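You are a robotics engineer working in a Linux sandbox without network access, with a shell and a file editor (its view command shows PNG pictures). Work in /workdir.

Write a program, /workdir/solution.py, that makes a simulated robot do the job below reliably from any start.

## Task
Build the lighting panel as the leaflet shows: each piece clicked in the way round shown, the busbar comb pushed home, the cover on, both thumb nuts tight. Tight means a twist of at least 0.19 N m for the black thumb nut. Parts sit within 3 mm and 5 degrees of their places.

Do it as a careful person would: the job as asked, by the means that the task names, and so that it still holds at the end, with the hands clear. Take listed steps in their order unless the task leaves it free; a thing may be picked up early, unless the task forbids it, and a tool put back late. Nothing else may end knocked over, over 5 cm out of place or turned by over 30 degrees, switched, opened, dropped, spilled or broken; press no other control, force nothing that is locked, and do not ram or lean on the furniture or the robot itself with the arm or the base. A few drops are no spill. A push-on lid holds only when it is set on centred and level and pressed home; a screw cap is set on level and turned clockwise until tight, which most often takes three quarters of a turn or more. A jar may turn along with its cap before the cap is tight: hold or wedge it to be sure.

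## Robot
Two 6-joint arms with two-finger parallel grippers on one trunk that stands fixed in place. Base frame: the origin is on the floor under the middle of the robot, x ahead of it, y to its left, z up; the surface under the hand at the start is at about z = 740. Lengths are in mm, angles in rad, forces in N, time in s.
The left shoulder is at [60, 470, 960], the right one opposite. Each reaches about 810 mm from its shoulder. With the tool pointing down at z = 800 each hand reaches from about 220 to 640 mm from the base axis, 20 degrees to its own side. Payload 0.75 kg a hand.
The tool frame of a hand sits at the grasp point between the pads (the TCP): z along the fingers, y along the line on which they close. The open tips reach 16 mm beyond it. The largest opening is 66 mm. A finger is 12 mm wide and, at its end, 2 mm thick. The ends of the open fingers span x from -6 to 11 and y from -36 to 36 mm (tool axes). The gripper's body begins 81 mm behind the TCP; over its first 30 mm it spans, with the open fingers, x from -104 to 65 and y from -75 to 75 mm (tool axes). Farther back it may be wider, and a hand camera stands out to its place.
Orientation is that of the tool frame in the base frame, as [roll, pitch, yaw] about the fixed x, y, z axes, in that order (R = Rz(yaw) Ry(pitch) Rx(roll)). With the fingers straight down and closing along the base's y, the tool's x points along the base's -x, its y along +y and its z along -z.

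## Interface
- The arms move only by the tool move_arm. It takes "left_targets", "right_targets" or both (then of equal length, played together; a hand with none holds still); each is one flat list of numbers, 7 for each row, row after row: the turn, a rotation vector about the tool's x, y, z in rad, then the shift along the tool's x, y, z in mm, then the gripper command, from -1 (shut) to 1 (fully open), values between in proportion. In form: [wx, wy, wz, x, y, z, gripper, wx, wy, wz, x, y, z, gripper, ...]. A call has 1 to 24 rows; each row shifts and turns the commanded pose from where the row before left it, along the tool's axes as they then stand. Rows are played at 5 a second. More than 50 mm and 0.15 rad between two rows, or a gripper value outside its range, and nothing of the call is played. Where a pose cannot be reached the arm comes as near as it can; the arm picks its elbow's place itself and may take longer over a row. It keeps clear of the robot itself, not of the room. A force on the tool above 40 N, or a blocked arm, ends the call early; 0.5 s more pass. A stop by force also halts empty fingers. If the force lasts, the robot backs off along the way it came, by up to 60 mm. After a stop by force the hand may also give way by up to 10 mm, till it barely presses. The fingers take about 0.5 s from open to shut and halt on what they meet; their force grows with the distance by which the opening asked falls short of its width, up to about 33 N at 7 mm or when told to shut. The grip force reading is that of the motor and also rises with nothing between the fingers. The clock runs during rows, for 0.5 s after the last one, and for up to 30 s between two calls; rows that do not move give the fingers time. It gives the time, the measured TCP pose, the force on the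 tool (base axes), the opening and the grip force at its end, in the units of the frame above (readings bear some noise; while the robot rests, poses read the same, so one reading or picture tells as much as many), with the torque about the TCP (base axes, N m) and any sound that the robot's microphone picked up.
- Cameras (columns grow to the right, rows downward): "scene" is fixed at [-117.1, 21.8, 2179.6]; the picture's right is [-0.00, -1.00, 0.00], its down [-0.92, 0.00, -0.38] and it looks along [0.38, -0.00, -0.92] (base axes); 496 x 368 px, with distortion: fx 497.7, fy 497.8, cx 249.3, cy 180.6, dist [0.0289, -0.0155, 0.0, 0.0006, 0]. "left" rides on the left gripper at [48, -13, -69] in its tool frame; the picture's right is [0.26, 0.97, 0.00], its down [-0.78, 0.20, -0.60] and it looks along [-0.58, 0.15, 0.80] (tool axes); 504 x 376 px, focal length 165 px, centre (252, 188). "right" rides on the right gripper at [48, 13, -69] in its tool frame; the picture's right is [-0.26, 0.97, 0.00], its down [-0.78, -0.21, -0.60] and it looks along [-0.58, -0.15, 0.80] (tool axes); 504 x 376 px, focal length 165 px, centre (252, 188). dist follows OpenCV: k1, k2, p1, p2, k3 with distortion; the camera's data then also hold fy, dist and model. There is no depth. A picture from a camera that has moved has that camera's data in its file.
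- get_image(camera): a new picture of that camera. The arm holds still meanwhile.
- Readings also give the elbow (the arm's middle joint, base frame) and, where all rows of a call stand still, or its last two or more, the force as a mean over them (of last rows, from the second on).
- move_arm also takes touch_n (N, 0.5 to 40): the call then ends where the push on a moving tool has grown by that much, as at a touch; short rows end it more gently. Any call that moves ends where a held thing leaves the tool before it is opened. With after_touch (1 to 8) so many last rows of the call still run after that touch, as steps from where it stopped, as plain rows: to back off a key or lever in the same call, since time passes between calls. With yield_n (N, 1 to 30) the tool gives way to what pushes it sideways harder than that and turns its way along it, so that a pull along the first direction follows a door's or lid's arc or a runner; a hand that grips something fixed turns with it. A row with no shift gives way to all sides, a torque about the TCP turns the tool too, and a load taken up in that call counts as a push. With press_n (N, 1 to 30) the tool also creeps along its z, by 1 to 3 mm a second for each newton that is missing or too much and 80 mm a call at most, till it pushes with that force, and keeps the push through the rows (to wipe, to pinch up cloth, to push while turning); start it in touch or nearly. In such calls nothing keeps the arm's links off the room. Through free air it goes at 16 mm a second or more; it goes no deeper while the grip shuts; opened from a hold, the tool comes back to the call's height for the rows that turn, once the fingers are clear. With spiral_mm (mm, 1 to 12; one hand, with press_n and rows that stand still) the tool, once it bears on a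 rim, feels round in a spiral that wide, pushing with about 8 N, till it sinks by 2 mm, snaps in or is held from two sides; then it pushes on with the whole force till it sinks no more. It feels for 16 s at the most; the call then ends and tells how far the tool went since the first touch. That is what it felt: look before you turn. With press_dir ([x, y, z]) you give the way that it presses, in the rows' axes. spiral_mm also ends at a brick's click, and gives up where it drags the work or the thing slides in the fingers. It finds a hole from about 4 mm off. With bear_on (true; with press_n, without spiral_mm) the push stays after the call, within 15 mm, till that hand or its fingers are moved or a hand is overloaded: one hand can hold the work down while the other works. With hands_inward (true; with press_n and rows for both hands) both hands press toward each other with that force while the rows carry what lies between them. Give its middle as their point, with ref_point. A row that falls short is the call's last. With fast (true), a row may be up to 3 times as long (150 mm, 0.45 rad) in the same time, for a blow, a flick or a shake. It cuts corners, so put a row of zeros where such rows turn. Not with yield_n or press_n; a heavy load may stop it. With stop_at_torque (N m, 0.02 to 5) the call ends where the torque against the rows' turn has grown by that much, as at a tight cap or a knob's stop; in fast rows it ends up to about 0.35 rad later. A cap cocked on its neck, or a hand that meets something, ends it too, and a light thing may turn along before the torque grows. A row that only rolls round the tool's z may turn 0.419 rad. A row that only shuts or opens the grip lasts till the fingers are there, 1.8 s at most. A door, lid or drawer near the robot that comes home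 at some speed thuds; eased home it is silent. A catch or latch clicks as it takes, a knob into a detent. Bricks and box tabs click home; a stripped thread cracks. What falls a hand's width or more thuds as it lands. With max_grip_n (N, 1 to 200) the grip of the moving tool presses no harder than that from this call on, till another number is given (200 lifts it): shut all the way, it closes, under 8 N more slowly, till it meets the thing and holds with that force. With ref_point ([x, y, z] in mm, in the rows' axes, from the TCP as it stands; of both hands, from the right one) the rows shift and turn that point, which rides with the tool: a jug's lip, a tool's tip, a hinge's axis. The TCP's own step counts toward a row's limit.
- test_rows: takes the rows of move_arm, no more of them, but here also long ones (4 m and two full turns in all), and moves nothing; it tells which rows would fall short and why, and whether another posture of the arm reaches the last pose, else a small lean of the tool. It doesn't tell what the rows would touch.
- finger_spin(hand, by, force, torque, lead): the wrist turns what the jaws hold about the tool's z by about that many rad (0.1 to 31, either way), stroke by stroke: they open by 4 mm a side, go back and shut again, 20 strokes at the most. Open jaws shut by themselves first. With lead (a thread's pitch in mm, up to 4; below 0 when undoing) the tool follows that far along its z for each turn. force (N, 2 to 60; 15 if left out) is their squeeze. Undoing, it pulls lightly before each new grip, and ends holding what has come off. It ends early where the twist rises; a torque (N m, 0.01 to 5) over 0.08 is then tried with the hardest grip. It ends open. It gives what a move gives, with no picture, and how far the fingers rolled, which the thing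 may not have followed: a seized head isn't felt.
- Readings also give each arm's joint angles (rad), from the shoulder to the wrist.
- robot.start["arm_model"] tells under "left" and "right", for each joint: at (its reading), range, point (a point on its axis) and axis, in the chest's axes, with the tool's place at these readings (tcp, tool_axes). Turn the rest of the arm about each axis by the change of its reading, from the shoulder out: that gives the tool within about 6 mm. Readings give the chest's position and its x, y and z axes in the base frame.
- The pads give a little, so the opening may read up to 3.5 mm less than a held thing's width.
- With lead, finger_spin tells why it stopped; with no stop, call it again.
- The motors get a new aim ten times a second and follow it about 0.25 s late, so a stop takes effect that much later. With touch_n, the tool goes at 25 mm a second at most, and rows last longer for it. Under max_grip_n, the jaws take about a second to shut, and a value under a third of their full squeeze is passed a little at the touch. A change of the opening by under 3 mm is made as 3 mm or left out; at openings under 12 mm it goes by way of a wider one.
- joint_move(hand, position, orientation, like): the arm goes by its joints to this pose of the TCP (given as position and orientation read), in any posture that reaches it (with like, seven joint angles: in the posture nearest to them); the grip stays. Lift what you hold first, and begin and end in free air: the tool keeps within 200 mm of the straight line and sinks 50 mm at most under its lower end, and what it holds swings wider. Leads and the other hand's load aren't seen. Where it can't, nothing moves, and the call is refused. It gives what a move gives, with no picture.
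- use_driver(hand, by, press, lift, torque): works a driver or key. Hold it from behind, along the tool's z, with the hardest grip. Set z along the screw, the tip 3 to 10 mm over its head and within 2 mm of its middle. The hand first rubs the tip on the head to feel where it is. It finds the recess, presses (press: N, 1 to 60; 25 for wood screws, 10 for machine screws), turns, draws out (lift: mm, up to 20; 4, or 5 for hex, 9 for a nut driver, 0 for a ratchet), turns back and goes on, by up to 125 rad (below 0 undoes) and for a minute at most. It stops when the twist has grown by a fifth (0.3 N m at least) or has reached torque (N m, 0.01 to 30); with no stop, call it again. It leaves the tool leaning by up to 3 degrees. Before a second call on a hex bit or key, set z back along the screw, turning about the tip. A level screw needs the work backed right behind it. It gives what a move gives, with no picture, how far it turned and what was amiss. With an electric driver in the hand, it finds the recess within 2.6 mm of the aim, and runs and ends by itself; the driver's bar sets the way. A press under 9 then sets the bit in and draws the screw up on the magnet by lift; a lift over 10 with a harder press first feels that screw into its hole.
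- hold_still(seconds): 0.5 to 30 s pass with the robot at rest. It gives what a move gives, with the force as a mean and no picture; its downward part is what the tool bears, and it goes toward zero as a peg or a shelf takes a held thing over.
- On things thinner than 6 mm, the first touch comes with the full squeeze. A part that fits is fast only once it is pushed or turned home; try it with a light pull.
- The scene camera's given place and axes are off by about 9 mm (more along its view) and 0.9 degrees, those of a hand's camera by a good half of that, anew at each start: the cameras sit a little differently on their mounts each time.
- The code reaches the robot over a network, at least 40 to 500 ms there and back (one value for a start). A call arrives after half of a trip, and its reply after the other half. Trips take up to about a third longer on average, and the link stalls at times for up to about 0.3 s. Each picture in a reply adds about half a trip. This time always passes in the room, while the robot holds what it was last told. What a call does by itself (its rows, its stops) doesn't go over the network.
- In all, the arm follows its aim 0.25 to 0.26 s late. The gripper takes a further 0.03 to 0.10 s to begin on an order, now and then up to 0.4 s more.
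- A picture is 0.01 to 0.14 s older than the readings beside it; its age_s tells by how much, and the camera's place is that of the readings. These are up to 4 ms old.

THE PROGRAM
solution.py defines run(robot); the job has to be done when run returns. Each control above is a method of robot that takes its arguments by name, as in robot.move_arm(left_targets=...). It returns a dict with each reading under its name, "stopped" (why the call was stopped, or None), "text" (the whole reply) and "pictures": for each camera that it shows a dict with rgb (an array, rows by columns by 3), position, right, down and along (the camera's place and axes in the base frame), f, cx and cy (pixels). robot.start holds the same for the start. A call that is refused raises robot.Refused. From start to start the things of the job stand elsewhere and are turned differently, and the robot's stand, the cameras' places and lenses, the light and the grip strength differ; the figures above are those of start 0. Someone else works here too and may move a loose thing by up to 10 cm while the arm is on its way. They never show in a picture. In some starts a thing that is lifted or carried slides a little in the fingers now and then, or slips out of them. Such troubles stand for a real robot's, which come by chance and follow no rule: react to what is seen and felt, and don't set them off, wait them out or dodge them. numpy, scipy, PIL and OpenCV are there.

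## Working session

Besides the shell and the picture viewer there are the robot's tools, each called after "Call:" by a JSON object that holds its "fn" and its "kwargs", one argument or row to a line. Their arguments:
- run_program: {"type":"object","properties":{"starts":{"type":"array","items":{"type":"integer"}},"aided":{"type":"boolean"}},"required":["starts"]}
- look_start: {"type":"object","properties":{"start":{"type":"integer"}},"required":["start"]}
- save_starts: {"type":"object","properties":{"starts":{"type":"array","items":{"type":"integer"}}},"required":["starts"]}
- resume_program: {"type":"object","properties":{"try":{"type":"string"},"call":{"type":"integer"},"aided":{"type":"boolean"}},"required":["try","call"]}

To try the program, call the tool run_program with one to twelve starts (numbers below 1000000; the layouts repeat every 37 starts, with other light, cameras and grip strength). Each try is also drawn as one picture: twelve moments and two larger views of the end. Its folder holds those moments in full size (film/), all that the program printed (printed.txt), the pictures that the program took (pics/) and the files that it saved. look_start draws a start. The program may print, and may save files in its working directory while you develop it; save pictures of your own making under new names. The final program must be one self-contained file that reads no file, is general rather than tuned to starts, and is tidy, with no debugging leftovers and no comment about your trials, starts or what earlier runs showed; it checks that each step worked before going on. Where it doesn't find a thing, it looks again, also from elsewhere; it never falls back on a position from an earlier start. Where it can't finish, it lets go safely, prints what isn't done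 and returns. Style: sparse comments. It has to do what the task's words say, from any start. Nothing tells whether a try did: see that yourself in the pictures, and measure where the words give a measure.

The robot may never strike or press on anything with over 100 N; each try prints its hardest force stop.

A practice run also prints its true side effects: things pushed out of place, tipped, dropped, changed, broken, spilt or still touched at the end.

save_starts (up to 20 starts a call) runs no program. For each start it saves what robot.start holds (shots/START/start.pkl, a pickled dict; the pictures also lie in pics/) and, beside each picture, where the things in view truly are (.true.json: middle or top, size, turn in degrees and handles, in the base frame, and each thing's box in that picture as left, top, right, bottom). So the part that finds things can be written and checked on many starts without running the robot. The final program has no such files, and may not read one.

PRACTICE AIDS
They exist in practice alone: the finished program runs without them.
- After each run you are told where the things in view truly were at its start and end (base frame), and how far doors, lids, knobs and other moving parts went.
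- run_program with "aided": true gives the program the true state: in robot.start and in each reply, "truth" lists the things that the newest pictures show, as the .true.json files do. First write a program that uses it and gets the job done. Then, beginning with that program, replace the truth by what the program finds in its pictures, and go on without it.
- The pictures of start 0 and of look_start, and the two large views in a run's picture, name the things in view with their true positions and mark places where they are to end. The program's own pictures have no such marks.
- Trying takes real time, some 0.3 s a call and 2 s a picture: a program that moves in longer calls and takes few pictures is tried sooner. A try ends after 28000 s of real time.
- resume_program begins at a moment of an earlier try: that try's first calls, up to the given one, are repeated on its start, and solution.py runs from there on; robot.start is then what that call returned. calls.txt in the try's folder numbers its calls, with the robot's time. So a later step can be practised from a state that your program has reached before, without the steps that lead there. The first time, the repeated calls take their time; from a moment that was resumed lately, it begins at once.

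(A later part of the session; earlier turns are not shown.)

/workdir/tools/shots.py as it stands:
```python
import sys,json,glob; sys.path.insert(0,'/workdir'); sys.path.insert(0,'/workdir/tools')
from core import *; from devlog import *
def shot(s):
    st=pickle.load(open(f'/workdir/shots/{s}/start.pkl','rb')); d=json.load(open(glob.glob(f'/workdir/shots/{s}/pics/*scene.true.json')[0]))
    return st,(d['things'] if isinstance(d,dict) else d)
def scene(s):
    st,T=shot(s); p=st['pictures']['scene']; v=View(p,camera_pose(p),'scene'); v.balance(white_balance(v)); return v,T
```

```bash
cd /workdir; cat src/65_find.py src/70_bench.py
```

```text
# ---------------------------------------------------------------- finding things

COARSE = 2.6
LEAFLET = Shape([(-222, 222, -8, 6, 0, 316, WHITE)])
FAMILY = {kind: (kind,) for kind, _ in STEPS} | {
    kind: family for family in ((MAIN, TRIP, TIMER), (GREEN_BREAKER, YELLOW_BREAKER, BLUE_BREAKER)) for kind in family}
CLUES = [(WHITE, 45, 0.3, [COVER]), (WHITE, 9, 0.12, [TIMER, YELLOW_BREAKER, BLANK]), (BLACK, 7, 0.3, [STOP, NUT]),
         (BLUE, 8, 0.2, [NEUTRAL]), (GREEN, 8, 0.2, [EARTH]), (COPPER, 9, 0.012, [COMB])]


class Thing:
    """A loose part; votes hold the evidence for each of its variants, grain that of its best picture."""

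    def __init__(self, kind, pose, merit=0.0):
        self.kind, self.pose, self.merit = kind, pose, merit
        self.votes, self.grain = np.zeros(len(variants(kind, pose))), np.inf

    @property
    def shape(self):
        return self.kind.shape

    @property
    def middle(self):
        return apply(self.pose, self.shape.centre)

    @property
    def margin(self):
        return np.inf if len(self.votes) < 2 else np.diff(np.sort(self.votes))[-1]

    def vote(self, backdrop, pose):
        options = variants(self.kind, pose)
        self.votes += [backdrop.rate(kind.shape, pose)[0] for kind, pose in options]
        k = self.votes.argmax()
        self.kind, self.pose = options[k]
        if k % 2:
            self.votes = self.votes.reshape(-1, 2)[:, ::-1].ravel()


def likeness(seen, colour):
    """How well hues agree with colours, from 0 to 1."""
    want = hues(np.asarray(colour, np.float32))
    vivid = np.hypot(want[..., 1:2] - 0.15, 2 * want[..., 2:])
    return np.exp(-0.5 * (((seen - want) / (np.float32([0.5, 0.1, 0.05]) + np.float32([0, 0.25, 0.12]) * vivid)) ** 2).sum(-1))


def patch(view, shape, pose, count, rim=150):
    """Points over what a view shows of a shape: pixels, depths, colours and the area that each stands for."""
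    box, depth = view.project(apply(pose, shape.corners))
    lo, hi = np.clip([box.min(0), box.max(0)], -rim, view.size - 1 + rim)
    pitch = max(1.0, np.sqrt(np.prod(hi - lo) / count))
    px = np.mgrid[lo[0] + pitch / 2:hi[0]:pitch, lo[1] + pitch / 2:hi[1]:pitch].reshape(2, -1).T
    depth, colour, owner = cast([(shape, pose)], view.pose[:3, 3], view.rays(px[:len(px) * (depth.max() > 0)]))
    k = np.flatnonzero(owner == 0)
    return px[k], depth[k], colour[k], pitch * pitch


class Backdrop:
    """The depth of the known things in a view, and how well they and the bare bench explain each pixel."""

    def __init__(self, view, things):
        self.view, self.like = view, likeness(view.hue, WOOD)
        self.depth = np.full(self.like.shape, 1e4, np.float32)
        for shape, pose in things:
            self.add(shape, pose)

    def add(self, shape, pose, explains=True):
        px, depth, _, area = patch(self.view, shape, pose, 6000, 0)
        near = np.full(self.like.shape, 1e4, np.float32)
        near[tuple(np.rint(px[:, ::-1]).astype(int).T)] = depth
        near = cv2.erode(near, np.ones((int(np.sqrt(area) / 2) * 2 + 3,) * 2, np.uint8))
        self.like[(near < 1e4) & explains], self.depth = 1.0, np.minimum(self.depth, near)

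    def gains(self, px, depth, colour):
        """How much better these colours explain the pixels, and which of the pixels are in view."""
        seen = self.view.free(px, 0) & (self.view.sample(px, self.depth) > depth - 8)
        return (likeness(self.view.sample(px, self.view.hue), colour) - self.view.sample(px, self.like)) * seen, seen

    def rate(self, shape, pose, count=5000):
        """The gain from a shape at a pose, the area of it in view and its whole area, in pixels."""
        px, depth, colour, area = patch(self.view, shape, pose, count)
        gain, seen = self.gains(px, depth, colour)
        return float(gain.sum() * area), float(seen.sum() * area), len(px) * area

    def slide(self, shape, poses, radius, keep=2):
        """Slides each pose over the bench within radius; gives the best (gain, pose) pairs."""
        view, results = self.view, []
        grid = np.mgrid[-7:8, -7:8].reshape(2, -1).T * radius / 7
        grid = np.c_[grid, 0 * grid[:, 0]][np.linalg.norm(grid, axis=1) < 1.05 * radius]
        for pose in poses:
            px, depth, colour, area = patch(view, shape, pose, 220)
            pts = view.pose[:3, 3] + view.rays(px) * depth[:, None]
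            score = self.gains(*view.project(pts + grid[:, None]), colour)[0].sum(1) * area
            results.append((float(score.max()), shifted(pose, grid[score.argmax()])))
        return sorted(results, key=lambda r: -r[0])[:keep]


def find_leaflet(sightings):
    """The leaflet's pose in the base's frame, by its print; sightings are (view, the base's pose in it)."""
    x, z = np.mgrid[-204:205:12, 8:301:12].reshape(2, -1)
    ink = 0.35 * (np.abs((x + 70) % 134 - 67) < 46) * (np.abs((z - 8) % 88 - 44) < 27) * (z < 270)
    ink = ink * np.where((x < -70) & (z > 180), 3, 1) + 0.45 * (x < 24) * (z > 280)
    pts, best = np.c_[x, 0 * x, z], np.array([0.0, 250, 0])
    for reach, step in (((144, 80, 12), (16, 16, 4)), ((18, 24, 4), (6, 6, 2))):
        tries = best + np.array(list(itertools.product(*[range(-r, r + 1, s) for r, s in zip(reach, step)])))
        poses = np.array([frame(rot(Z * a * DEG) @ rot(X * -0.5), (x, y, 0)) for x, y, a in tries])
        score = 0
        for view, base in sightings:
            px, depth = view.project(spanned(base @ poses, pts))
            seen = view.free(px) & (depth > 0)
            count = seen.sum(1) + 1e-6
            a, b = (seen * (v - (seen * v).sum(1)[:, None] / count[:, None]) for v in (-view.sample(px, view.hue[..., 0]), ink))
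            score = score + np.sqrt(count) * (a * b).sum(1) / np.sqrt((a * a).sum(1) * (b * b).sum(1) + 1)
        best = tries[score.argmax()]
    return poses[score.argmax()]


def settled(kind, pose):
    """The nearest pose in which a part rests on the bench, unless it lies on something else."""
    k = np.abs(pose[2, :3]).argmax()
    up = pose[:3, k] * np.sign(pose[2, k])
    flat = kind.resting(rot(np.cross(up, Z)) @ pose[:3, :3], apply(pose, kind.shape.centre))
    return flat if pose[2, 3] - flat[2, 3] < 6 else pose


def discover(view, things, missing):
    """Yields the parts that a view shows besides the known things."""
    backdrop, things = Backdrop(view, things), list(things)
    places = np.moveaxis(np.mgrid[190:830:3.0, -740:740:3.0, TABLE + 15:TABLE + 16], 0, -1)[:, :, 0]
    px = view.project(places)[0]
    usable = view.free(px) & (view.grain(places) < COARSE)
    for colour, blur, least, kinds in CLUES:
        like, untried = likeness(view.hue, colour), usable.copy()
        failures = 0
        while failures < 2 + 2 * len(kinds) and any(map(missing, kinds)):
            clue = view.sample(px, np.maximum(like - backdrop.like, 0)) * usable
            clue = cv2.GaussianBlur(clue, (0, 0), blur / 3) * untried
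            peak = np.unravel_index(clue.argmax(), clue.shape)
            if clue[peak] < least:
                break
            found = examine(backdrop, things, px[peak], kinds)
            untried &= np.linalg.norm(places - places[peak], axis=2) > (1.5 if found else 4) * blur
            failures += not found
            if found:
                things.append((found.shape, found.pose))
                backdrop.add(*things[-1])
                yield found


def variants(kind, pose):
    """The parts that share a body with this one, each both ways round."""
    return [(other, pose @ turn) for other in FAMILY[kind] for turn in (np.eye(4), HALF_TURN)[:1 + (len(kind.turns) == 1)]]


def plausible(kind, fit, gain, seen, slack=1.0):
    return fit.share > kind.clarity * slack and gain > (0.1 if kind is COMB else 0.2) * seen * slack


def examine(backdrop, things, px, kinds):
    """The part that best explains a pixel and what lies round it, or None."""
    view, guesses, found = backdrop.view, [], []
    for kind in kinds:
        for R in kind.rests[:2]:
            middle = view.on_plane(px, apply(kind.resting(R, X), kind.shape.centre)[2])[0]
            turns = (0,) if kind is NUT else range(0, 360 if R is not FLAT[0] or kind in (COMB, COVER) else 180, 15)
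            poses = [kind.resting(rot(Z * a * DEG) @ R, middle) for a in turns]
            guesses.append([(gain, kind, pose) for gain, pose in backdrop.slide(kind.shape, poses, 0.7 * kind.shape.radius + 5, 3)])
    most = max(some[0][0] for some in guesses)
    for gain, kind, pose in sum(guesses, []):
        if gain > max(0, 0.6 * most):
            size = 0.06 * kind.shape.radius + 2
            kind, pose = max(variants(kind, pose), key=lambda v: backdrop.rate(v[0].shape, v[1], 600)[0])
            fit = Fit(view, kind.shape, pose, spread((size, size, 1), (0.3, 0.3, 7)), things)
            gain, seen, whole = backdrop.rate(kind.shape, fit.pose)
            LOG.append((kind, fit.pose, fit.share, fit.support, gain, seen, whole))
            if (plausible(kind, fit, gain, seen) and seen > (0.4 if kind is COVER else 0.65) * whole
                    and clearance(apply(fit.pose, kind.skin)[None], 0.0, things, 0)[0] > -4):
                found.append((gain * fit.share, Thing(kind, settled(kind, fit.pose), fit.share - kind.clarity)))
    return max(found, key=lambda f: f[0])[1] if found else None


LOG = []


# ---------------------------------------------------------------- what is on the bench

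def back(M, distance):
    return shifted(M, -distance * M[:3, 2])


def spanned(M, pts):
    """Points that ride with each of a stack of poses."""
    return pts @ np.swapaxes(M[..., :3, :3], -1, -2) + M[..., None, :3, 3]


def clearance(pts, berth, things, floor=TABLE):
    """For each row of points, the least room left to the things and the bench, up to 20 mm."""
    room = np.minimum(pts[..., 2] - floor, 20 + berth)
    lo, hi = pts.min((0, 1)) - 20, pts.max((0, 1)) + 20
    for shape, pose in things:
        box = apply(pose, shape.corners)
        if (box.min(0) < hi).all() and (box.max(0) > lo).all():
            local = (pts - pose[:3, 3]) @ pose[:3, :3]
            near = ((local > shape.bounds[0] - 15) & (local < shape.bounds[1] + 15)).all(-1)
            if near.any():
                room[near] = np.minimum(room[near], shape.distance(local[near]))
    return (room - berth).min(-1)


class Bench:
    """The arms, the cameras and all that is known of the things."""

    def __init__(self, robot):
        self.robot = robot
        self.arms = {hand: Arm(robot, hand, self.listen) for hand in HANDS}
        self.mounts = {hand: find_mount([(robot.start['pictures'][hand], arm.width)], usual_mount(arm.side))[0]
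                       for hand, arm in self.arms.items()}
        self.survey = Survey(self.arms, self.mounts)
        self.gains, self.heard, self.floor, self.lost = {}, '', TABLE + 85, None
        self.panel, self.leaflet, self.loose, self.fitted, self.used = BASE, None, [], [], []

    def listen(self, reply):
        self.heard += reply['text']
        for arm in self.arms.values():
            arm.note(reply)
            if arm.load:
                arm.load.pose = arm.pose @ arm.hold

    def other(self, arm):
        return self.arms[HANDS[arm.side > 0]]

    def scenery(self, *skip):
        base = self.survey.base
        fixed = [] if self.leaflet is None else [(self.panel, base), (LEAFLET, base @ self.leaflet)]
        return fixed + [(t.shape, t.pose) for t in self.loose if t not in skip]

    def picture(self, arm, picture=None):
        hand = arm.hand
        view = View(picture or self.robot.get_image(camera=hand)['pictures'][hand], self.survey.camera(hand, arm.read), hand, arm.read)
        hide_fingers(view, self.mounts[hand], arm.width)
        self.other(arm).hide(view)
        if self.gains.get(hand) is None:
            self.gains[hand] = white_balance(view)
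        if self.gains[hand] is not None:
            view.balance(self.gains[hand])
        return view

    def room(self, arm, M, width=None, skip=(), load=True):
        """Room that the hand, and what it holds, has at these poses."""
        things = self.scenery(arm.load, *skip) + [(PALM, self.other(arm).pose)]
        room = clearance(spanned(M, hand_points(arm.width if width is None else width)), BERTH, things, self.floor)
        if arm.load and load:
            room = np.minimum(room, clearance(spanned(M @ arm.hold, arm.load.kind.skin), 0.0, things))
        return room

    def free_places(self, thing):
        """Spots with room for a thing, each with a cost for near neighbours."""
        grid = np.mgrid[250:661:15, -560:561:15].reshape(2, -1).T.astype(float)
        bench = cv2.convexHull(np.float32(self.used))
        room = np.array([cv2.pointPolygonTest(bench, p, True) for p in grid.tolist()])
        room = np.where(room > 0.6 * thing.shape.radius, 300.0, 0)
        for shape, pose in self.scenery(thing):
            hull = cv2.convexHull(apply(pose, shape.corners)[:, :2].astype(np.float32))
            room = np.minimum(room, [-cv2.pointPolygonTest(hull, p, True) for p in grid.tolist()])
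        room -= thing.shape.radius
        places = []
        for k in np.argsort(np.linalg.norm(grid - [330, 0], axis=1) - 5 * np.minimum(room, 40)):
            if room[k] > 6 and len(places) < 18 and all(norm(grid[k] - p[:2]) > 65 for p, _ in places):
                places.append((np.r_[grid[k], TABLE], 0.8 * np.exp(-room[k] / 20)))
        if COVER in self.fitted:
            places += [(apply(self.survey.base, (x, y, 54)), 1.0) for x, y in ((-95, -62), (95, -62), (-60, 60), (0, 60), (60, 60))]
        return places

    def travel(self, arm, goal):
        """Goes to these joint angles, by a higher way where that is needed."""
        arm.anchor()
        ends = arm.place(np.array([arm.q, goal]))
        least = self.room(arm, ends) - 1
        ways = []
        for rise in (0, 40, 80, 130, 200):
            way = [arm.q, arm.raised(arm.q, rise), arm.raised(goal, rise), goal]
            path = np.vstack([np.linspace(a, b, 2 + int(np.abs(b - a).max() / 0.04)) for a, b in itertools.pairwise(way)])
            M = arm.place(path)
            need = np.min([np.linalg.norm(M[:, :3, 3] - end[:3, 3], axis=1) * 0.1 + r for end, r in zip(ends, least)], axis=0)
            ways.append(((self.room(arm, M) - np.minimum(need, 12)).min(), way[1:]))
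            if ways[-1][0] >= 0:
                break
        spare, way = max(ways, key=lambda w: w[0])
        if spare < -10:
            raise Trouble('no free way for the %s arm' % arm.hand)
        arm.follow(way)

    def park(self, *arms):
        for arm in arms or self.arms.values():
            if arm.away:
                self.travel(arm, arm.home)

    def go_and_look(self, arm, target, distance, rank=0, side=np.zeros(3)):
        """Takes a picture of a place from a free pose near the one that the arm is in, if possible from that side."""
        M = viewpoints(self.mounts[arm.hand], target, distance, attitudes())
        M = M[arm.room(M) > 3]
        q = arm.solve(M)
        cost = np.abs(q - arm.q) @ [1, 1, 1, 0.4, 0.4, 0.3] + 6 * (1 + M[:, 2, 2]) + 8 * M[:, :3, 2] @ side
        free = (k for k in np.roll(np.argsort(cost), -7 * rank)[:90] if self.room(arm, M[k:k + 1])[0] > 12)
        for k in itertools.islice(free, 1):
            self.park(self.other(arm))
            self.travel(arm, q[k])
            return self.picture(arm)
        return None

    def calibrate(self):
        """Finds the base and the leaflet, and the errors of the joints' readings from views of the base."""
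        views = [self.picture(arm, self.robot.start['pictures'][hand]) for hand, arm in self.arms.items()]
        seen = [(view, fit.pose) for view in views if (fit := self.sight_base(view, True))]
        scene = View(self.robot.start['pictures']['scene'], camera_pose(self.robot.start['pictures']['scene']))
        scene.balance(white_balance(scene))
        for arm, y in itertools.product(self.arms.values(), (0, 150, -100)):
            view = None if seen else self.go_and_look(arm, np.array([400, y * arm.side, TABLE]), 360)
            seen += [(view, fit.pose)] if view and (fit := self.sight_base(view, True)) else []
        if not seen:
            raise Trouble('the base was not found')
        seen += [(scene, fit.pose)] if (fit := find_base(scene)) else []
        self.leaflet = find_leaflet(seen)
        for arm in self.arms.values():
            for k, (distance, rank) in enumerate(((330, 0), (300, 4), (240, 8), (260, 12), (220, 2))):
                view = self.go_and_look(arm, apply(self.survey.base, Z * 10), distance, rank)
                seen += [(view, fit.pose)] if view and (fit := self.sight_base(view, k < 2)) else []
        self.leaflet = find_leaflet(seen)
        views = [view for view, _ in seen if view.hand]
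        for view in views:
            view.pose = self.survey.camera(view.hand, view.angles)
        return views

    def sight_base(self, view, afresh=False):
        """Fits the base in a view and refines the survey by it."""
        fits = [find_base(view)] if afresh else []
        if self.survey.sightings:
            fits.append(Fit(view, self.panel, self.survey.base, self.survey.doubt(view), self.scenery()[1:]))
        fit = max((f for f in fits if f and f.share > 0.33), key=lambda f: f.support, default=None)
        if fit:
            self.survey.add(view, fit)
        return fit

    def short(self, kind):
        """How many parts with the body of this kind are not accounted for."""
        kinds = self.fitted + [thing.kind for thing in self.loose]
        return sum(k in FAMILY[kind] for k, _ in STEPS) - sum(k in FAMILY[kind] for k in kinds)

    def observe(self, view):
        """Brings what is known of the loose things up to date with a view."""
        backdrop = Backdrop(view, self.scenery(*self.loose))
        for thing in self.loose:
            backdrop.add(thing.shape, thing.pose, False)
        held = [arm.load for arm in self.arms.values()]
        for thing in [t for t in self.loose if t not in held and view.grain(t.middle) < COARSE]:
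            self.check(thing, backdrop)
        if any(self.short(kind) > 0 for kind in FAMILY):
            for thing in discover(view, self.scenery(), lambda kind: self.short(kind) > -(kind.shape.radius < 60)):
                self.loose.append(thing)
                thing.grain = view.grain(thing.middle)
                thing.vote(backdrop, thing.pose)
        return backdrop

    def check(self, thing, backdrop):
        view, others = backdrop.view, self.scenery(thing)
        grain = view.grain(thing.middle)
        _, seen, whole = backdrop.rate(thing.shape, thing.pose, 600)
        if seen <= (0.3 if thing.kind is COVER else 0.6) * whole:
            return
        rivals = [kinds for *_, kinds in CLUES if len(kinds) > 1 and set(kinds) & set(FAMILY[thing.kind])]
        if rivals and grain < 0.65 * thing.grain:
            found = examine(backdrop, others, view.project(thing.middle)[0], rivals[0])
            if found and norm(found.middle - thing.middle) < 30:
                thing.votes = thing.votes * 0 if found.kind in FAMILY[thing.kind] else found.votes
                thing.kind, thing.pose = found.kind, found.pose
        fit = Fit(view, thing.shape, thing.pose, spread((3.5, 3.5, 1.2), (0.4, 0.4, 3)), others)
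        if not plausible(thing.kind, fit, *backdrop.rate(thing.shape, fit.pose)[:2], 0.7):
            self.forget(thing)
        elif grain < 1.3 * thing.grain:
            thing.vote(backdrop, settled(thing.kind, fit.pose))
            thing.grain, thing.merit = min(grain, thing.grain), fit.share - thing.kind.clarity

    def forget(self, thing):
        say('   forget', thing.kind.name, thing.middle)
        self.loose.remove(thing)
        self.lost = thing.middle

    def look(self, target, distance, rank=0, side=np.zeros(3)):
        """Observes a place with the nearer hand that can."""
        for arm in sorted(self.arms.values(), key=lambda a: norm(a.root - target) + 150 * bool(a.load) - 60 * a.away):
            view = self.go_and_look(arm, target, distance, rank, side)
            if view:
                return self.observe(view)
        return None

    def search(self, views=(), near=None):
        """Looks the bench over, nearest to a place first, until every part is accounted for."""
        spots = np.mgrid[230:791:35, -700:701:35, TABLE + 10:TABLE + 11].reshape(3, -1).T
        local = apply(inv(self.survey.base @ self.leaflet), spots)
        spots = spots[(np.hypot(spots[:, 0] - 60, np.abs(spots[:, 1]) - 470) < 760) & ((np.abs(local[:, 0]) > 220) | (local[:, 1] < -20))]
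        apart = np.exp(-((spots[:, None] - spots) ** 2).sum(2) / 2 / 110 ** 2)
        weight = np.exp(-np.linalg.norm(spots - (self.survey.base[:3, 3] if near is None else near), axis=1) / (600 if near is None else 90))
        grain = np.full(len(spots), np.inf)
        backdrops = [self.observe(view) for view in views]
        for distance, limit, rank in ((250, 2.1, 0), (190, 1.4, 3)):
            for _ in range(16):
                for backdrop in filter(None, backdrops):
                    px, depth = backdrop.view.project(spots)
                    open_view = backdrop.view.free(px, 20) & (backdrop.view.sample(px, backdrop.depth) > depth - 60)
                    grain = np.where(open_view, np.minimum(grain, backdrop.view.grain(spots)), grain)
                if all(self.short(kind) <= 0 for kind in FAMILY):
                    return
                if (grain < limit).all():
                    break
                k = (apart @ (weight * (grain >= limit)) * (grain >= limit)).argmax()
                backdrops, grain[apart[k] > 0.85] = [self.look(spots[k], distance, rank)], 0

    def take_stock(self):
        """Finds the base and all the parts."""
        self.search(self.calibrate())
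        self.open_up()

    def open_up(self):
        self.floor = TABLE
        self.used = np.vstack([apply(pose, shape.corners)[:, :2] for shape, pose in self.scenery() if shape is not LEAFLET]).tolist()
```

```bash
cd /workdir; cat src/80_plan.py src/90_job.py
```

```text
# ---------------------------------------------------------------- planning

BALLS = np.array([(3, 2, 11, 6), (2.5, 4, 1, 8), (2, 8, -11, 12), (0, 13, -27, 17), (0, 18, -48, 23), (0, 18, -68, 23)])
PALM_BALLS = np.array([(0, y, -92, 27) for y in (-55, -20, 20, 55)]
                      + [(42, 0, -85, 33), (-40, 0, -122, 34), (-80, 0, -117, 34), (0, 0, -140, 42), (0, 0, -190, 42)])
REGRASP, HANDOVER, ASKEW = 3.0, 3.5, 8.0


class Grasps:
    """The ways to hold a kind of part: tool poses in its frame, with their widths, openings and costs."""

    def __init__(self, kind, arms):
        rows = []
        for middle, axis, half, penalty in kind.faces:
            y, (u, v) = np.eye(3)[axis], np.delete(np.eye(3), axis, 0)
            width = 2.0 * half[axis]
            for a in np.arange(0, 360, 15 if penalty else 5 if kind is NUT else 10) * DEG:
                z = np.cos(a) * u + np.sin(a) * v
                inside = np.array(half) - 1.8 - 5 * np.abs(np.cross(y, z))
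                deepest = min(13.0, *(inside / np.abs(z + 1e-9))[np.abs(z) > 0.3])
                for flip in BOTH:
                    R = np.c_[np.cross(flip * y, z), flip * y, z]
                    depths = np.arange(deepest, min(deepest, 0) - 0.1, -1.0)
                    G = np.array([frame(R, middle + d * z - R @ TIP) for d in depths])
                    pts = spanned(G, hand_points(width + 4))
                    good = np.flatnonzero(clearance(pts, BERTH * 0.6, [(kind.shape, np.eye(4))], -1e3) > 1.2)
                    rows += [(G[k], width, min(66.0, width + 14), penalty + 0.06 * max(0, 9 - depths[k])) for k in good[:5:4]]
        self.kind = kind
        self.pose, self.width, self.opening, self.cost = (np.array(column) for column in zip(*rows))
        self.hand = np.array([apply(G, hand_points(w)) for G, w in zip(self.pose, self.opening)])
        self.askew = np.zeros(len(rows))
        self.passing, self.pitches = self.handovers(*arms)

    def including(self, G):
        """A copy with the present grasp as a last one, which costs more the further it is from a proper one."""
        away = np.linalg.norm(self.pose[:, :3, 3] - G[:3, 3], axis=1) + 35 * np.linalg.norm(self.pose[:, :3, :3] - G[:3, :3], axis=(1, 2))
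        more, k = copy.copy(self), np.r_[np.arange(len(away)), away.argmin()]
        for name in ('pose', 'width', 'opening', 'cost', 'hand', 'askew'):
            setattr(more, name, getattr(self, name)[k])
        more.passing, more.pitches = self.passing[k][:, k], self.pitches[k][:, k]
        more.askew[-1] = ASKEW * (away.min() > 12 or G[:3, 1] @ more.pose[-1, :3, 1] < np.cos(7 * DEG))
        more.pose[-1], more.hand[-1], more.cost[-1] = G, apply(G, hand_points(more.opening[-1])), np.inf
        return more

    def meeting(self, left, right, pitch):
        """Poses in the air in which the two hands can hold the part by these grasps."""
        a, b = self.pose[left], self.pose[right]
        across = b[:, :3, 2] - a[:, :3, 2]
        across /= np.linalg.norm(across, axis=1)[:, None]
        ahead = a[:, :3, 2] + b[:, :3, 2] + 1e-3 * a[:, :3, 0]
        ahead -= across * (ahead * across).sum(1)[:, None]
        ahead /= np.linalg.norm(ahead, axis=1)[:, None]
        M = np.tile(np.eye(4), (len(a), 1, 1))
        M[:, :3, :3] = rot(Y * pitch) @ np.stack([ahead, across, np.cross(ahead, across)], axis=1)
        M[:, :3, 3] = np.array([380.0, 0, 950]) - M[:, :3, :3] @ self.kind.shape.centre
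        return M

    def handovers(self, left_arm, right_arm):
        """Cost and pitch of a handover for each left and right grasp."""
        n = len(self.pose)
        fingers = [np.array([np.c_[on_finger(BALLS[:, :3], w, s), BALLS[:, 3]] for w in self.opening]) for s in BOTH]
        balls = np.concatenate([*fingers, np.tile(PALM_BALLS, (n, 1, 1))], axis=1)
        centres, radii = spanned(self.pose, balls[..., :3]).astype(np.float32), balls[0, :, 3]
        cost, pitches = np.full((n, n), np.inf), np.zeros((n, n))
        for i in range(n * (self.kind not in (COMB, COVER, NUT))):
            j = np.flatnonzero(self.pose[:, :3, 2] @ self.pose[i, :3, 2] < 0.3)
            squares = (centres[j] ** 2).sum(2)[..., None] + (centres[i] ** 2).sum(1) - 2 * centres[j] @ centres[i].T
            room = (np.sqrt(np.maximum(squares, 0)) - radii[:, None] - radii).min((1, 2))
            cost[i, j] = np.where(room > 6, np.exp(-room / 15) * 1.5, np.inf)
        left, right = np.nonzero(np.isfinite(cost))
        options = np.array([0.6, 1.1, 1.55])
        ease = np.array([effort(left_arm, M @ self.pose[left], 0.1, spare=12) + effort(right_arm, M @ self.pose[right], 0.1, spare=12)
                         for M in (self.meeting(left, right, pitch) for pitch in options)])
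        cost[left, right] += ease.min(0)
        pitches[left, right] = options[ease.argmin(0)]
        return cost, pitches


def effort(arm, M, lean=0.6, rise=25, spare=2.0):
    """Cost of working at these tool poses; infinite where the arm cannot get there and away."""
    behind, above = M.copy(), M.copy()
    behind[..., :3, 3] -= 45 * M[..., :3, 2]
    above[..., 2, 3] += rise
    room = arm.room(M)
    fine = (room > spare) & (arm.room(behind) > spare - 4) & (arm.room(above) > spare - 3)
    tilt = np.arccos(np.clip(-M[..., 2, 2], -1, 1))
    return np.where(fine, lean * (tilt / (45 * DEG)) ** 2 + (0.6 + 2 * lean * lean) * np.exp(-np.maximum(room, 0) / 14), np.inf)


def can_press(arm, M):
    """Whether the shoulder has the travel left that a firm push needs."""
    return (arm.solve(M) - arm.offset)[..., 1] < HIGH[1] - 0.06


class Plan:
    """The cheapest chain of picks, set-downs and handovers that brings a part to its seat; move is the first of them."""

    def __init__(self, bench, thing, grasps, seat, failures=()):
        self.bench, self.thing, self.arms, self.things = bench, thing, list(bench.arms.values()), bench.scenery(thing)
        self.holder = next((a for a, arm in enumerate(self.arms) if arm.load is thing), None)
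        g = self.grasps = grasps if self.holder is None else grasps.including(inv(self.arms[self.holder].hold))
        self.slack = np.isinf(g.cost) * 2.5
        self.seats = [seat @ turn for turn in thing.kind.turns]
        seated = np.array([[self.seating(arm, seat) for seat in self.seats] for arm in self.arms])
        self.seat_of, self.seated = seated.argmin(1), seated.min(1) + g.askew
        self.shunned = {what: np.zeros_like(self.seated) for what in ('take', 'set', 'pass', 'fit')}
        for what, arm, G in failures:
            self.shunned[what][self.arms.index(arm)] += 3.0 * (np.linalg.norm(g.pose[:, :3, :3] - G[:3, :3], axis=(1, 2)) < 0.3)
        self.seated += self.shunned['fit']
        self.spots, self.staged, self.checked = [], np.zeros((0, *self.seated.shape)), set()
        self.first, self.starts = np.full(self.seated.shape, np.inf), np.zeros((*self.seated.shape, 4, 4))
        if self.holder is not None:
            self.first[self.holder, -1] = 0
        else:
            for turn in thing.kind.turns[:12 if thing.kind is NUT else 1]:
                self.offer(np.tile(thing.pose @ turn, (len(g.pose), 1, 1)), g.cost, g.hand)
            if self.first.min() > 2.5 and thing.kind is not NUT:
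                self.offer_askew()
        if (self.first + self.seated).min() >= REGRASP + 1 + self.first.min() + self.seated.min() < np.inf:
            self.stage()
        while self.solve():
            pass

    def tight(self, cost, M, pts, more=()):
        """Adds a cost for little room round the hand, where there is a cost."""
        k = np.flatnonzero(np.isfinite(cost))
        if len(k):
            pts = pts(k)
            room = np.minimum(*[clearance(pts - d * M[k, None, :3, 2], BERTH, [*self.things, *more]) for d in (0, 22)])
            cost[k] += np.where(room + self.slack[k] > 0.9, np.exp(-np.maximum(room, 0) / 3), np.inf)
        return cost

    def seating(self, arm, seat):
        g, kind = self.grasps, self.thing.kind
        M = seat @ g.pose
        cost = effort(arm, M, 1.2, kind.rise, 4 - 1.5 * self.slack)
        lean = np.arccos(np.clip(-g.pose[:, 2, 2], -1, 1))
        cost[(lean > kind.lean + 2 * DEG * self.slack) | (np.abs(g.pose[:, 1, 1]) < 0.9) | ~can_press(arm, M)] = np.inf
        cost += (kind is NUT) * (lean / (5 * DEG)) ** 2
        return self.tight(cost, M, lambda k: spanned(M[k], np.array([hand_points(w + 5) for w in g.width[k]])))

    def offer(self, poses, cost, hands, more=()):
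        """Notes where it is cheaper to take the part as if it lay at these poses, one for each grasp."""
        M = poses @ self.grasps.pose
        for a, arm in enumerate(self.arms):
            total = self.tight(effort(arm, M) + cost + self.shunned['take'][a], M, lambda k: spanned(poses[k], hands[k]), more)
            better = total < self.first[a]
            self.first[a, better], self.starts[a, better] = total[better], poses[better]

    def offer_askew(self):
        """Grasps that are turned or tipped against the part, for one that lies too far off for a square one."""
        g, pose = self.grasps, self.thing.pose
        M = pose @ g.pose
        level = (np.abs(M[:, 2, 1]) < 0.1) & (M[:, 2, 2] < -0.55)
        top = apply(pose, self.thing.shape.corners)[:, 2].max()
        hands = np.array([apply(G, hand_points(min(66, w + 10))) for G, w in zip(g.pose, g.opening)])
        for turn, tip in itertools.product((0, -12, 12, -24, 24), (0, -8, 8, -15, 15)):
            poses, cost = np.tile(pose, (len(M), 1, 1)), np.full(len(M), np.inf)
            for k in np.flatnonzero(level):
                R = rot(Z * turn * DEG) @ rot(np.cross(Z, M[k, :3, 1]) * tip * DEG)
                poses[k] = twisted(pose, np.r_[0, 0, 0, rotvec(R)], apply(M[k], TIP))
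                poses[k, 2, 3] += max(0, TABLE + 2.5 - apply(poses[k], hands[k])[:, 2].min())
                bite = top - apply(poses[k] @ g.pose[k], TIP)[2] - g.width[k] / 2 * np.sin(abs(tip) * DEG)
                cost[k] = g.cost[k] + 2 + (turn / 20) ** 2 + (tip / 10) ** 2 + 3 * np.exp(-bite / 5) if bite > 3.5 else np.inf
            self.offer(poses, cost, hands, [(self.thing.shape, pose)])

    def stage(self):
        """Poses at free places, with the cost of each grasp there; neighbours are checked when one is chosen."""
        g, kind = self.grasps, self.thing.kind
        spots, costs = [], []
        places = self.bench.free_places(self.thing)
        for R in kind.rests:
            low = (apply(kind.resting(R, np.zeros(2)), g.hand)[..., 2] - TABLE - BERTH).min(1) + self.slack
            k = np.flatnonzero(low > 1.2)
            M = np.array([kind.resting(rot(Z * a * DEG) @ R, p, p[2]) for p, _ in places for a in range(0, 360, 30)]).reshape(-1, 4, 4)
            cost = np.full((len(M), 2, len(g.pose)), np.inf)
            for a, arm in enumerate(self.arms):
                cost[:, a, k] = (effort(arm, M[:, None] @ g.pose[k], spare=8 - 2 * self.slack[k]) + np.exp(-low[k] / 3)
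                                 + np.repeat([c for _, c in places], 12)[:, None])
            spots.append(M)
            costs.append(cost)
        self.spots, self.staged = np.concatenate(spots), np.concatenate(costs)

    def solve(self):
        """Finds the cheapest chain; true if it uses a place that had yet to be checked, so that it must be found anew."""
        g = self.grasps
        passing = np.array([g.passing, g.passing.T]) + g.askew[:, None] + self.shunned['pass'][::-1, None]
        levels = [(self.seated, None, None, None)]
        for _ in range(4):
            value = levels[-1][0]
            down = self.staged + (self.staged + value + g.cost).min((1, 2))[:, None, None]
            over = passing + (value + g.cost)[::-1, None]
            options = np.array([value, down.min(0, initial=np.inf) + REGRASP + self.shunned['set'], over.min(2) + HANDOVER])
            levels.append((options.min(0), options.argmin(0), down, over))
        total = self.first + levels[-1][0]
        self.cost, self.moves, used = total.min(), [], set()
        if self.cost == np.inf:
            return False
        a, k = np.unravel_index(total.argmin(), total.shape)
        if self.holder is None:
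            self.moves.append(('take', self.arms[a], k, self.starts[a, k]))
        for (value, *_), (_, choice, down, over) in reversed(list(itertools.pairwise(levels))):
            if choice[a, k] == 1:
                s = down[:, a, k].argmin()
                self.moves.append(('set', self.arms[a], k, self.spots[s]))
                used.add((s, a))
                a, k = np.unravel_index((self.staged[s] + value + g.cost).argmin(), value.shape)
                self.moves.append(('take', self.arms[a], k, self.spots[s]))
                used.add((s, a))
            elif choice[a, k] == 2:
                other = over[a, k].argmin()
                left, right = (other, k) if a else (k, other)
                a, k = 1 - a, other
                self.moves.append(('pass', self.arms[a], k, g.meeting([left], [right], g.pitches[left, right])[0]))
        self.moves.append(('fit', self.arms[a], k, self.seats[self.seat_of[a, k]]))
        used -= self.checked
        for s, a in used:
            self.tight(self.staged[s, a], self.spots[s] @ g.pose, lambda k: apply(self.spots[s], g.hand[k]))
        self.checked |= used
        return bool(used)


# ---------------------------------------------------------------- handling

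ON_BENCH = spread((4, 4, 1.2), (0.4, 0.4, 3))
IN_HAND = spread((1.5, 0.7, 1.5), (1, 3, 1.5))
SLID = spread((5, 1, 5), (2, 10, 4))
SHOW = []


def say(*words):
    print(*[np.round(w, 1) if isinstance(w, np.ndarray) else round(float(w), 2) if isinstance(w, (float, np.floating)) else w for w in words])


def six(t):
    return np.r_[t[:3], t[3:] / DEG]


class Hands:
    """Picking up, handing over and setting down."""

    def __init__(self, bench):
        self.bench, self.grasps = bench, {}

    def ways(self, kind):
        if kind not in self.grasps:
            self.grasps[kind] = Grasps(kind)
        return self.grasps[kind]

    def close_in(self, arm, thing, g, pose):
        """Moves in from behind a grasp and shuts the fingers on the part."""
        ways = self.ways(thing.kind)
        G = ways.pose[g]
        M = pose @ G
        arm.grip = ways.opening[g] / 33 - 1
        arm.line(back(M, 17))
        arm.settle(back(M, 15), TIP, 3.0, 2)
        arm.settle(M, TIP, 1.3, 3)
        err = six(gap(M, arm.pose, TIP))
        hold = inv(arm.pose) @ pose
        hold[1, 3] -= apply(hold, G[:3, 3])[1]
        arm.jaws(0, rest=1)
        say('   in', err, 'width', arm.width, ways.width[g])
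        if not -4.5 < arm.width - ways.width[g] < 3:
            arm.jaws(ways.opening[g], rest=1)
            arm.line(back(M, 45))
            raise Trouble('the fingers missed the %s' % thing.kind.name)
        arm.load, arm.hold, arm.span = thing, hold, arm.width

    def take(self, arm, thing, g, pose):
        bench, kind = self.bench, thing.kind
        bench.park(bench.other(arm))
        arm.grip = 1.0
        M = back(pose @ self.ways(kind).pose[g], 45)
        bench.travel(arm, arm.raised(arm.solve(M), max(0.0, TABLE + 75 - M[2, 3])))
        view, before = bench.picture(arm), thing.pose
        bench.observe(view)
        if thing not in bench.loose or thing.kind is not kind or norm(gap(before, thing.pose)[3:]) > 0.3:
            raise Trouble('the %s is not as it was' % kind.name)
        fit = Fit(view, thing.shape, thing.pose @ inv(before) @ pose, ON_BENCH, bench.scenery(thing))
        gain, seen, whole = Backdrop(view, bench.scenery(thing)).rate(thing.shape, fit.pose)
        say('   look', fit.share, gain / max(seen, 1), seen / max(whole, 1), six(gap(pose, fit.pose)), thing.margin)
        SHOW.append((view, [(thing.shape, fit.pose)]))
        if not plausible(kind, fit, gain, seen, 0.7):
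            bench.forget(thing)
            raise Trouble('the %s is not where it was' % kind.name)
        self.close_in(arm, thing, g, fit.pose)
        arm.line(shifted(arm.pose, Z * 28))
        self.inspect(arm)

    def inspect(self, arm):
        """Measures how the part sits in the fingers, and gives the view."""
        bench, thing, tool = self.bench, arm.load, arm.pose
        view, kind = bench.picture(arm), thing.kind
        A = carry(tool[:3, 3], thing.middle) @ np.kron(np.eye(2), tool[:3, :3])
        fits = [Fit(view, thing.shape, tool @ arm.hold, A @ cov @ A.T, bench.scenery(thing)) for cov in (IN_HAND, SLID)]
        fit = fits[int(fits[1].share > fits[0].share + 0.03)]
        thing.vote(Backdrop(view, []), fit.pose)
        say('   held', fits[0].share, fits[1].share, six(fit.twist), arm.width, thing.margin)
        SHOW.append((view, [(thing.shape, fit.pose)]))
        arm.hold = inv(tool) @ thing.pose
        if thing.kind is not kind or not np.allclose(thing.pose, fit.pose):
            raise Trouble('the %s was mistaken' % kind.name)
        return view

    def carry(self, arm, pose):
        M = pose @ inv(arm.hold)
        if arm.room(M) < -2:
            raise Trouble('the %s cannot be carried there' % arm.load.kind.name)
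        self.bench.travel(arm, arm.solve(M))
        return self.inspect(arm)

    def release(self, arm, extra=14):
        arm.relax()
        arm.load = None
        arm.jaws(arm.width + extra, rest=1)
        arm.line(back(arm.pose, 42))

    def lay(self, arm, thing, g, pose):
        bench = self.bench
        bench.park(bench.other(arm))
        bench.observe(self.carry(arm, shifted(pose, Z * 25)))
        M, middle = pose @ inv(arm.hold), apply(arm.hold, thing.shape.centre)
        if bench.room(arm, M[None], load=False)[0] < -1.5 or clearance(apply(pose, thing.kind.skin)[None], 0.0, bench.scenery(thing), 0)[0] < 2:
            raise Trouble('no room to set the %s down' % thing.kind.name)
        arm.line(shifted(M, Z * 5))
        for depth in (1, 3, 5):
            goal = apply(shifted(M, -Z * depth), middle)
            arm.nudge(np.r_[apply(arm.pose, middle)[:2], goal[2]], middle)
            if apply(arm.pose, middle)[2] > goal[2] + 1.5:
                break
        say('   down', depth, six(gap(M, arm.pose, middle)), arm.force)
        self.release(arm)
        thing.pose = settled(thing.kind, thing.pose)

    def receive(self, arm, thing, g, pose):
        bench, ways, giver = self.bench, self.ways(thing.kind), self.bench.other(arm)
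        bench.park(arm)
        self.carry(giver, pose)
        arm.grip = ways.opening[g] / 33 - 1
        bench.travel(arm, arm.solve(back(thing.pose @ ways.pose[g], 45)))
        self.close_in(arm, thing, g, thing.pose)
        self.release(giver)
        bench.park(giver)
        self.inspect(arm)
```

```bash
cd /workdir; cat src/92_fit.py solution.py devlog.py build.sh; cat tools/plan2.py
```

```text
# ---------------------------------------------------------------- fitting

FEELERS = np.array([(0, 0), (0, -1), (0, 1), (1, 0), (-1, 0), (1, -1), (-1, -1), (-1, 1), (1, 1), (0, -2), (0, 2), (2, 0), (-2, 0)]) * 1.1


class Seating:
    """Brings a held part into its seat. Offsets and misses are in the base's axes."""

    def __init__(self, hands, arm, seat):
        self.hands, self.bench, self.arm, self.seat = hands, hands.bench, arm, seat
        self.local, self.axes = inv(self.bench.survey.base) @ seat, self.bench.survey.base[:3, :3]

    @property
    def foot(self):
        return self.arm.hold[:3, 3]

    @property
    def miss(self):
        t = gap(self.seat, self.arm.pose @ self.arm.hold)
        return np.r_[t[:3] @ self.axes, t[3:] @ self.axes / DEG]

    def tool(self, offset):
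        return shifted(self.seat, self.axes @ offset) @ inv(self.arm.hold)

    def sight(self, view=None):
        """Measures the part and the seat in one picture."""
        bench, thing = self.bench, self.arm.load
        view = view or self.hands.inspect(self.arm)
        fit = Fit(view, bench.panel, bench.survey.base, bench.survey.doubt(view), [(thing.shape, thing.pose)])
        SHOW[-1][1].append((bench.panel, fit.pose))
        self.seat = fit.pose @ self.local
        say('   panel', fit.share, six(fit.twist), 'miss', self.miss)

    def arrive(self, offset):
        self.bench.park(self.bench.other(self.arm))
        self.sight(self.hands.carry(self.arm, shifted(self.seat, self.axes @ offset)))

    def hover(self, offset, within=(1.2, 1.2, 2.0)):
        M = self.tool(offset)
        if np.abs(self.miss[3:]).max() > 0.6 or norm(self.miss[:3] - offset) > 14:
            self.arm.line(M)
        self.arm.settle(M, self.foot, np.abs(self.axes @ within), 4)
        say('   hover', np.array(offset), self.miss)

    def bear(self, force, offset):
        self.arm.bear(self.tool(offset), self.foot, [-Z * force * k for k in (0.5, 1)])
        say('   bear', force, np.array(offset), self.miss, self.arm.force)

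    def feel(self, level, centre=(0, 0), tight=(9, 9)):
        """Slides the part about under a light push until it has sunk below a level, near enough the centre."""
        trim = np.zeros(2)
        for spot in FEELERS + centre:
            for _ in range(3):
                self.bear(2.5, np.r_[spot + trim, max(self.miss[2] - 2, level - 3)])
                off = spot - self.miss[:2]
                if self.miss[2] < level and (np.abs(off) < tight).all():
                    return True
                if norm(off) < 0.5:
                    break
                trim = np.clip(trim + off, -9, 9)
        return False

    def click(self):
        """Presses ever harder until the part snaps in."""
        for force in (7, 13, 18, 23, 28, 33):
            if 'snap' not in self.bench.heard:
                self.bear(force, np.r_[self.miss[:2], np.clip(self.miss[2], -1, 2)])
        return 'snap' in self.bench.heard

    def clip_in(self, way):
        """Follows the offsets of a way in and clicks the part home."""
        self.arrive(way[0])
        for offset in way[1:]:
            self.hover(offset)
            self.sight()
        self.bench.heard = ''
        beside = way[-1][0] > 0
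        for shift in (0, 1, -1):
            self.hover((shift, 0, 7), (0.9, 0.9, 2.5))
            self.arm.nudge(self.seat[:3, 3] + self.axes @ (shift, 0, 1), self.foot)
            if self.feel(2.2, (shift, 0), (0.9 if beside else 9, 9)) and self.click():
                self.arm.relax()
                self.sight()
                return
            self.arm.relax()
            self.sight()
        self.arm.line(self.tool(way[0]))
        raise Trouble('the %s did not click in' % self.arm.load.kind.name)


def way_in(kind):
    if kind in (NEUTRAL, EARTH):
        return [(0, 0, 20), (0, 0, 9)]
    if kind is STOP:
        return [(4, 0, 75), (2.5, 0, 55), (1.5, 0, 10)]
    return [(7 if kind is BLANK else 12, 0, 20), (2.5, 0, 10)]


class Fitter:
    """Does the job, step by step."""

    def __init__(self, robot):
        self.bench = Bench(robot)
        self.hands = Hands(self.bench)
        self.step = 0

    def plan(self, kind, at, avoid):
        bench = self.bench
        if bench.short(kind) > 0:
            bench.search(near=bench.lost)
        things = [t for t in bench.loose if t.kind is kind]
        held = [t for t in things if any(arm.load is t for arm in bench.arms.values())]
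        plans = [Plan(bench, thing, self.hands.ways(kind), bench.survey.base @ frame(p=at), avoid) for thing in held or things]
        options = [(moves, plan) for plan in plans if (moves := plan.best())]
        if not options:
            raise Trouble('found no way to bring the %s' % kind.name)
        moves, plan = min(options, key=lambda o: o[1].cost)
        return plan.thing, moves[bool(held):]

    def fit(self, arm, thing, g, seat):
        seating = Seating(self.hands, arm, seat)
        seating.clip_in(way_in(thing.kind))
        self.bench.loose.remove(thing)
        self.bench.fitted.append(thing.kind)
        self.bench.panel = self.bench.panel.plus(thing.shape, seating.local[:3, 3])
        self.step += 1
        self.hands.release(arm, 9)

    def recover(self):
        for arm in self.bench.arms.values():
            if arm.emptied:
                self.bench.forget(arm.load)
                arm.load = None
            if arm.adrift:
                arm.push(Z * 30)

    def advance(self):
        """Does the next step."""
        step, avoid = self.step, []
        acts = {'take': self.hands.take, 'set': self.hands.lay, 'pass': self.hands.receive, 'fit': self.fit}
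        for attempt in range(8):
            try:
                thing, moves = self.plan(*STEPS[step], avoid)
                for what, arm, g, pose in moves:
                    say(' ', what, arm.hand, g, self.bench.robot.n, 'tilt', np.arccos(-(pose @ self.hands.ways(thing.kind).pose[g])[2, 2]) / DEG)
                    acts[what](arm, thing, g, pose)
            except Trouble as trouble:
                say('TROUBLE', trouble, self.bench.robot.n)
                self.recover()
            if self.step > step:
                return
        raise Trouble('the %s could not be fitted' % STEPS[step][0].name)
import sys; sys.path.insert(0,'/workdir')
from core import *
from devlog import *
FROM=('023_start0',105); UNTIL=5
def run(robot):
    robot=Logged(robot); Tee(); F=fitter(robot,*FROM); nv=0
    try:
        if not F.bench.used: F.bench.take_stock(); save(F.bench)
        while F.step<UNTIL:
            print(' == step',F.step,STEPS[F.step][0].name,'call',robot.n,'view',nv,'cpu %.0f'%time.process_time())
            F.advance(); save(F.bench,'_%d'%F.step); nv=dump_views(nv)
    except Exception: print('FAILED',traceback.format_exc()[-900:].replace('\n ','\n.'))
    dump_views(nv); print('step',F.step,'call',robot.n,'cpu %.0f'%time.process_time())
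import sys, pickle, time, traceback, os, numpy as np, cv2
import core
np.set_printoptions(precision=2,suppress=True,linewidth=170)
class Logged:
    def __init__(s,robot):
        s._r=robot; s.start=robot.start; s.Refused=robot.Refused; s.f=open('calls.pkl','wb'); pickle.dump(('start',{},robot.start),s.f); s.n=0; s.last=robot.start
    def __getattr__(s,name):
        if name.startswith('__'): raise AttributeError(name)
        def call(**k):
            r=getattr(s._r,name)(**k); s.n+=1; s.last=r; pickle.dump((name,k,r),s.f); s.f.flush(); return r
        return call
    def __reduce__(s): return (type(None),())
def load(run):
    out=[]
    with open(f'/workdir/runs/{run}/calls.pkl','rb') as f:
        while True:
            try: out.append(pickle.load(f))
            except Exception: return out
KINDS={k.name:k for k,_ in core.STEPS}
class P(pickle.Pickler):
    def persistent_id(s,o):
        if isinstance(o,Logged): return ('robot',)
        if isinstance(o,core.Grasps): return ('grasps',o.kind.name)
        if isinstance(o,core.Kind): return ('kind',o.name)
        if isinstance(o,core.Shape):
            for k in KINDS.values():
                if k.shape is o: return ('shape',k.name)
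def save(b,tag=''):
    with open(f'state_{b.robot.n:04d}{tag}.pkl','wb') as f: P(f).dump(b)
def fitter(robot,run=None,n=0):
    F=core.Fitter.__new__(core.Fitter)
    if run is None: F.__init__(robot); return F
    b=F.bench=restore(run,n,robot); F.hands=core.Hands(b); F.step=len(b.fitted)
    if not b.used: b.open_up(); b.lost=None
    b.panel=core.BASE
    for k,at in core.STEPS[:F.step]: b.panel=b.panel.plus(k.shape,at)
    return F
def dump_views(first=0):
    os.makedirs('views',exist_ok=True)
    for i,(v,t) in enumerate(core.SHOW): cv2.imwrite('views/%03d.jpg'%(first+i),draw(v,t,2),[1,85])
    n=first+len(core.SHOW); core.SHOW.clear(); return n
class Tee:
    """full log to a file, short lines to stdout"""
    def __init__(s): s.o=sys.stdout; s.f=open('log.txt','w'); s.buf=''; sys.stdout=s
    def write(s,t):
        s.f.write(t); s.f.flush(); s.buf+=t
        while '\n' in s.buf:
            l,s.buf=s.buf.split('\n',1)
            if not l.startswith(' '): s.o.write(l[:200]+'\n')
    def flush(s): pass
def restore(run,n,robot=None):
    import glob
    class U(pickle.Unpickler):
        def persistent_load(s,i): return robot if i[0]=='robot' else None if i[0]=='grasps' else KINDS[i[1]] if i[0]=='kind' else KINDS[i[1]].shape
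    b=U(open(glob.glob(f'/workdir/runs/{run}/state_{n:04d}*.pkl')[0],'rb')).load()
    if robot is not None: robot.n=n
    return b
def truth(r):
    t=r.get('truth',[]); return t['things'] if isinstance(t,dict) else t
def sounds(r):
    return [l for l in r['text'].split('\n') if not l.startswith(('left','right','chest','time_s','truth'))]
def draw(view,things,s=2,flip=True):
    im=cv2.resize(np.clip(view.rgb,0,255).astype(np.uint8)[:,:,::-1],None,fx=s,fy=s,interpolation=cv2.INTER_CUBIC)
    for i,(sh,pose) in enumerate(things):
        e=core.Edges(view,sh,pose,things[:i]+things[i+1:])
        if not len(e.px): continue
        e.scan(3); r,w=e.match(np.zeros(6),0.9)
        for p,k in zip(e.px,w/e.weight): cv2.circle(im,tuple(np.rint((p+.5)*s-.5).astype(int).tolist()),0 if s<2 else 1,(0,255,0) if k>0.3 else (0,0,255),-1)
    return im[::-1,::-1].copy() if flip and view.hand!='scene' else im
def tile(ims,cols,fn='/workdir/v/a.png'):
    ims=list(ims); h=max(i.shape[0] for i in ims); w=max(i.shape[1] for i in ims)
    ims=[np.pad(i,((0,h-i.shape[0]),(0,w-i.shape[1]),(0,0))) for i in ims]
    while len(ims)%cols: ims.append(ims[0]*0)
    cv2.imwrite(fn,np.vstack([np.hstack(ims[k:k+cols]) for k in range(0,len(ims),cols)]))
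def compare(b,T):
    """things vs truth, after removing the common shift"""
    T=[t for t in T if t['name'] in KINDS]; out=[]; d=[]
    for t in T:
        c=np.array(t['centre']); th=min(b.loose,key=lambda x:np.linalg.norm(x.middle-c),default=None); d.append((t,th,th.middle-c))
    m=np.median([x[2] for x in d],axis=0); bad=[]
    for t,th,e in d:
        if np.linalg.norm(e-m)>9 or th.kind.name!=t['name']: bad.append((t['name'],th.kind.name,(e-m).round()))
    return f'{len(b.loose)} things, shift {m}, bad {bad}'
#!/bin/bash
cd /workdir; cat src/*.py > core.py
from shots import *
from multiprocessing import Pool
import collections
GR={}
def layout(s):
    st,T=shot(s); b=restore('023_start0',105)
    for a in b.arms.values(): a.offset=np.zeros(6); a.root=a.shoulder
    v,_=scene(s); B=find_base(v); B=(B.pose if B else None)
    S=[]
    for h in ('left','right'):
        p=st['pictures'][h]; v=View(p,camera_pose(p),h); hide_fingers(v,usual_mount(1 if h=='left' else -1),66); v.balance(white_balance(v)); f=find_base(v)
        if f: S.append((v,f.pose))
    if B is None: B=S[0][1]
    b.leaflet=find_leaflet(S); b.survey.x[18:]=B[0,3],B[1,3],-np.pi/2; b.loose=[]
    for t in T:
        if t['name'] not in KINDS: continue
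        k=KINDS[t['name']]; R=rot(Z*t['yaw']*DEG)
        if t['tilt']: R=R@(rot(X*np.pi/2)@np.eye(3) if k in(NEUTRAL,EARTH) else np.array([[0,0,1],[0,-1,0],[1,0,0.]]))
        b.loose.append(Thing(k,k.resting(R,np.array(t['centre']))))
    b.used=np.vstack([apply(p,sh.corners)[:,:2] for sh,p in b.scenery() if sh is not LEAFLET]).tolist()
    return b
def job(s):
    b=layout(s); out=[]; t0=time.time()
    for kind,at in STEPS:
        g=GR[kind]=GR.get(kind) or Grasps(kind,b.arms.values())
        p=min([Plan(b,th,g,b.survey.base@frame(p=at if kind is not COMB else (0,-60,14))) for th in b.loose if th.kind is kind],key=lambda p:p.cost); m=p.moves; th=p.thing
        if m:
            M=m[-1][3]@g.pose[m[-1][2]]; a=m[-1][1]; t=gap(th.pose,m[0][3])
            out.append(('~%.0f/%.0f'%(abs(t[5])/DEG,norm(t[3:5])/DEG) if kind is not NUT and norm(t)>.01 else '')+''.join(w[0].upper() if a.side>0 else w[0] for w,a,_,_ in m)+'%.0f'%(np.arccos(min(1,-M[2,2]))/DEG)+('!' if a.room(M)<12 else ''))
        else: out.append('NONE%d(%d%d)'%(len(out),np.isfinite(p.first.min()),np.isfinite(p.seated.min())))
        b.loose.remove(th); b.panel=b.panel.plus(kind.shape,at); b.fitted.append(kind)
    print(s,b.survey.x[18:20].round().astype(int),' '.join(o for o in out if ALL or 'NONE' in o or '~' in o or len(o)>9),'%.0fs'%(time.time()-t0),flush=True)
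ALL=len(sys.argv)>1
if __name__=='__main__':
    with Pool(2) as p: p.map(job,list(map(int,sys.argv[1:])) or range(37),1)
```

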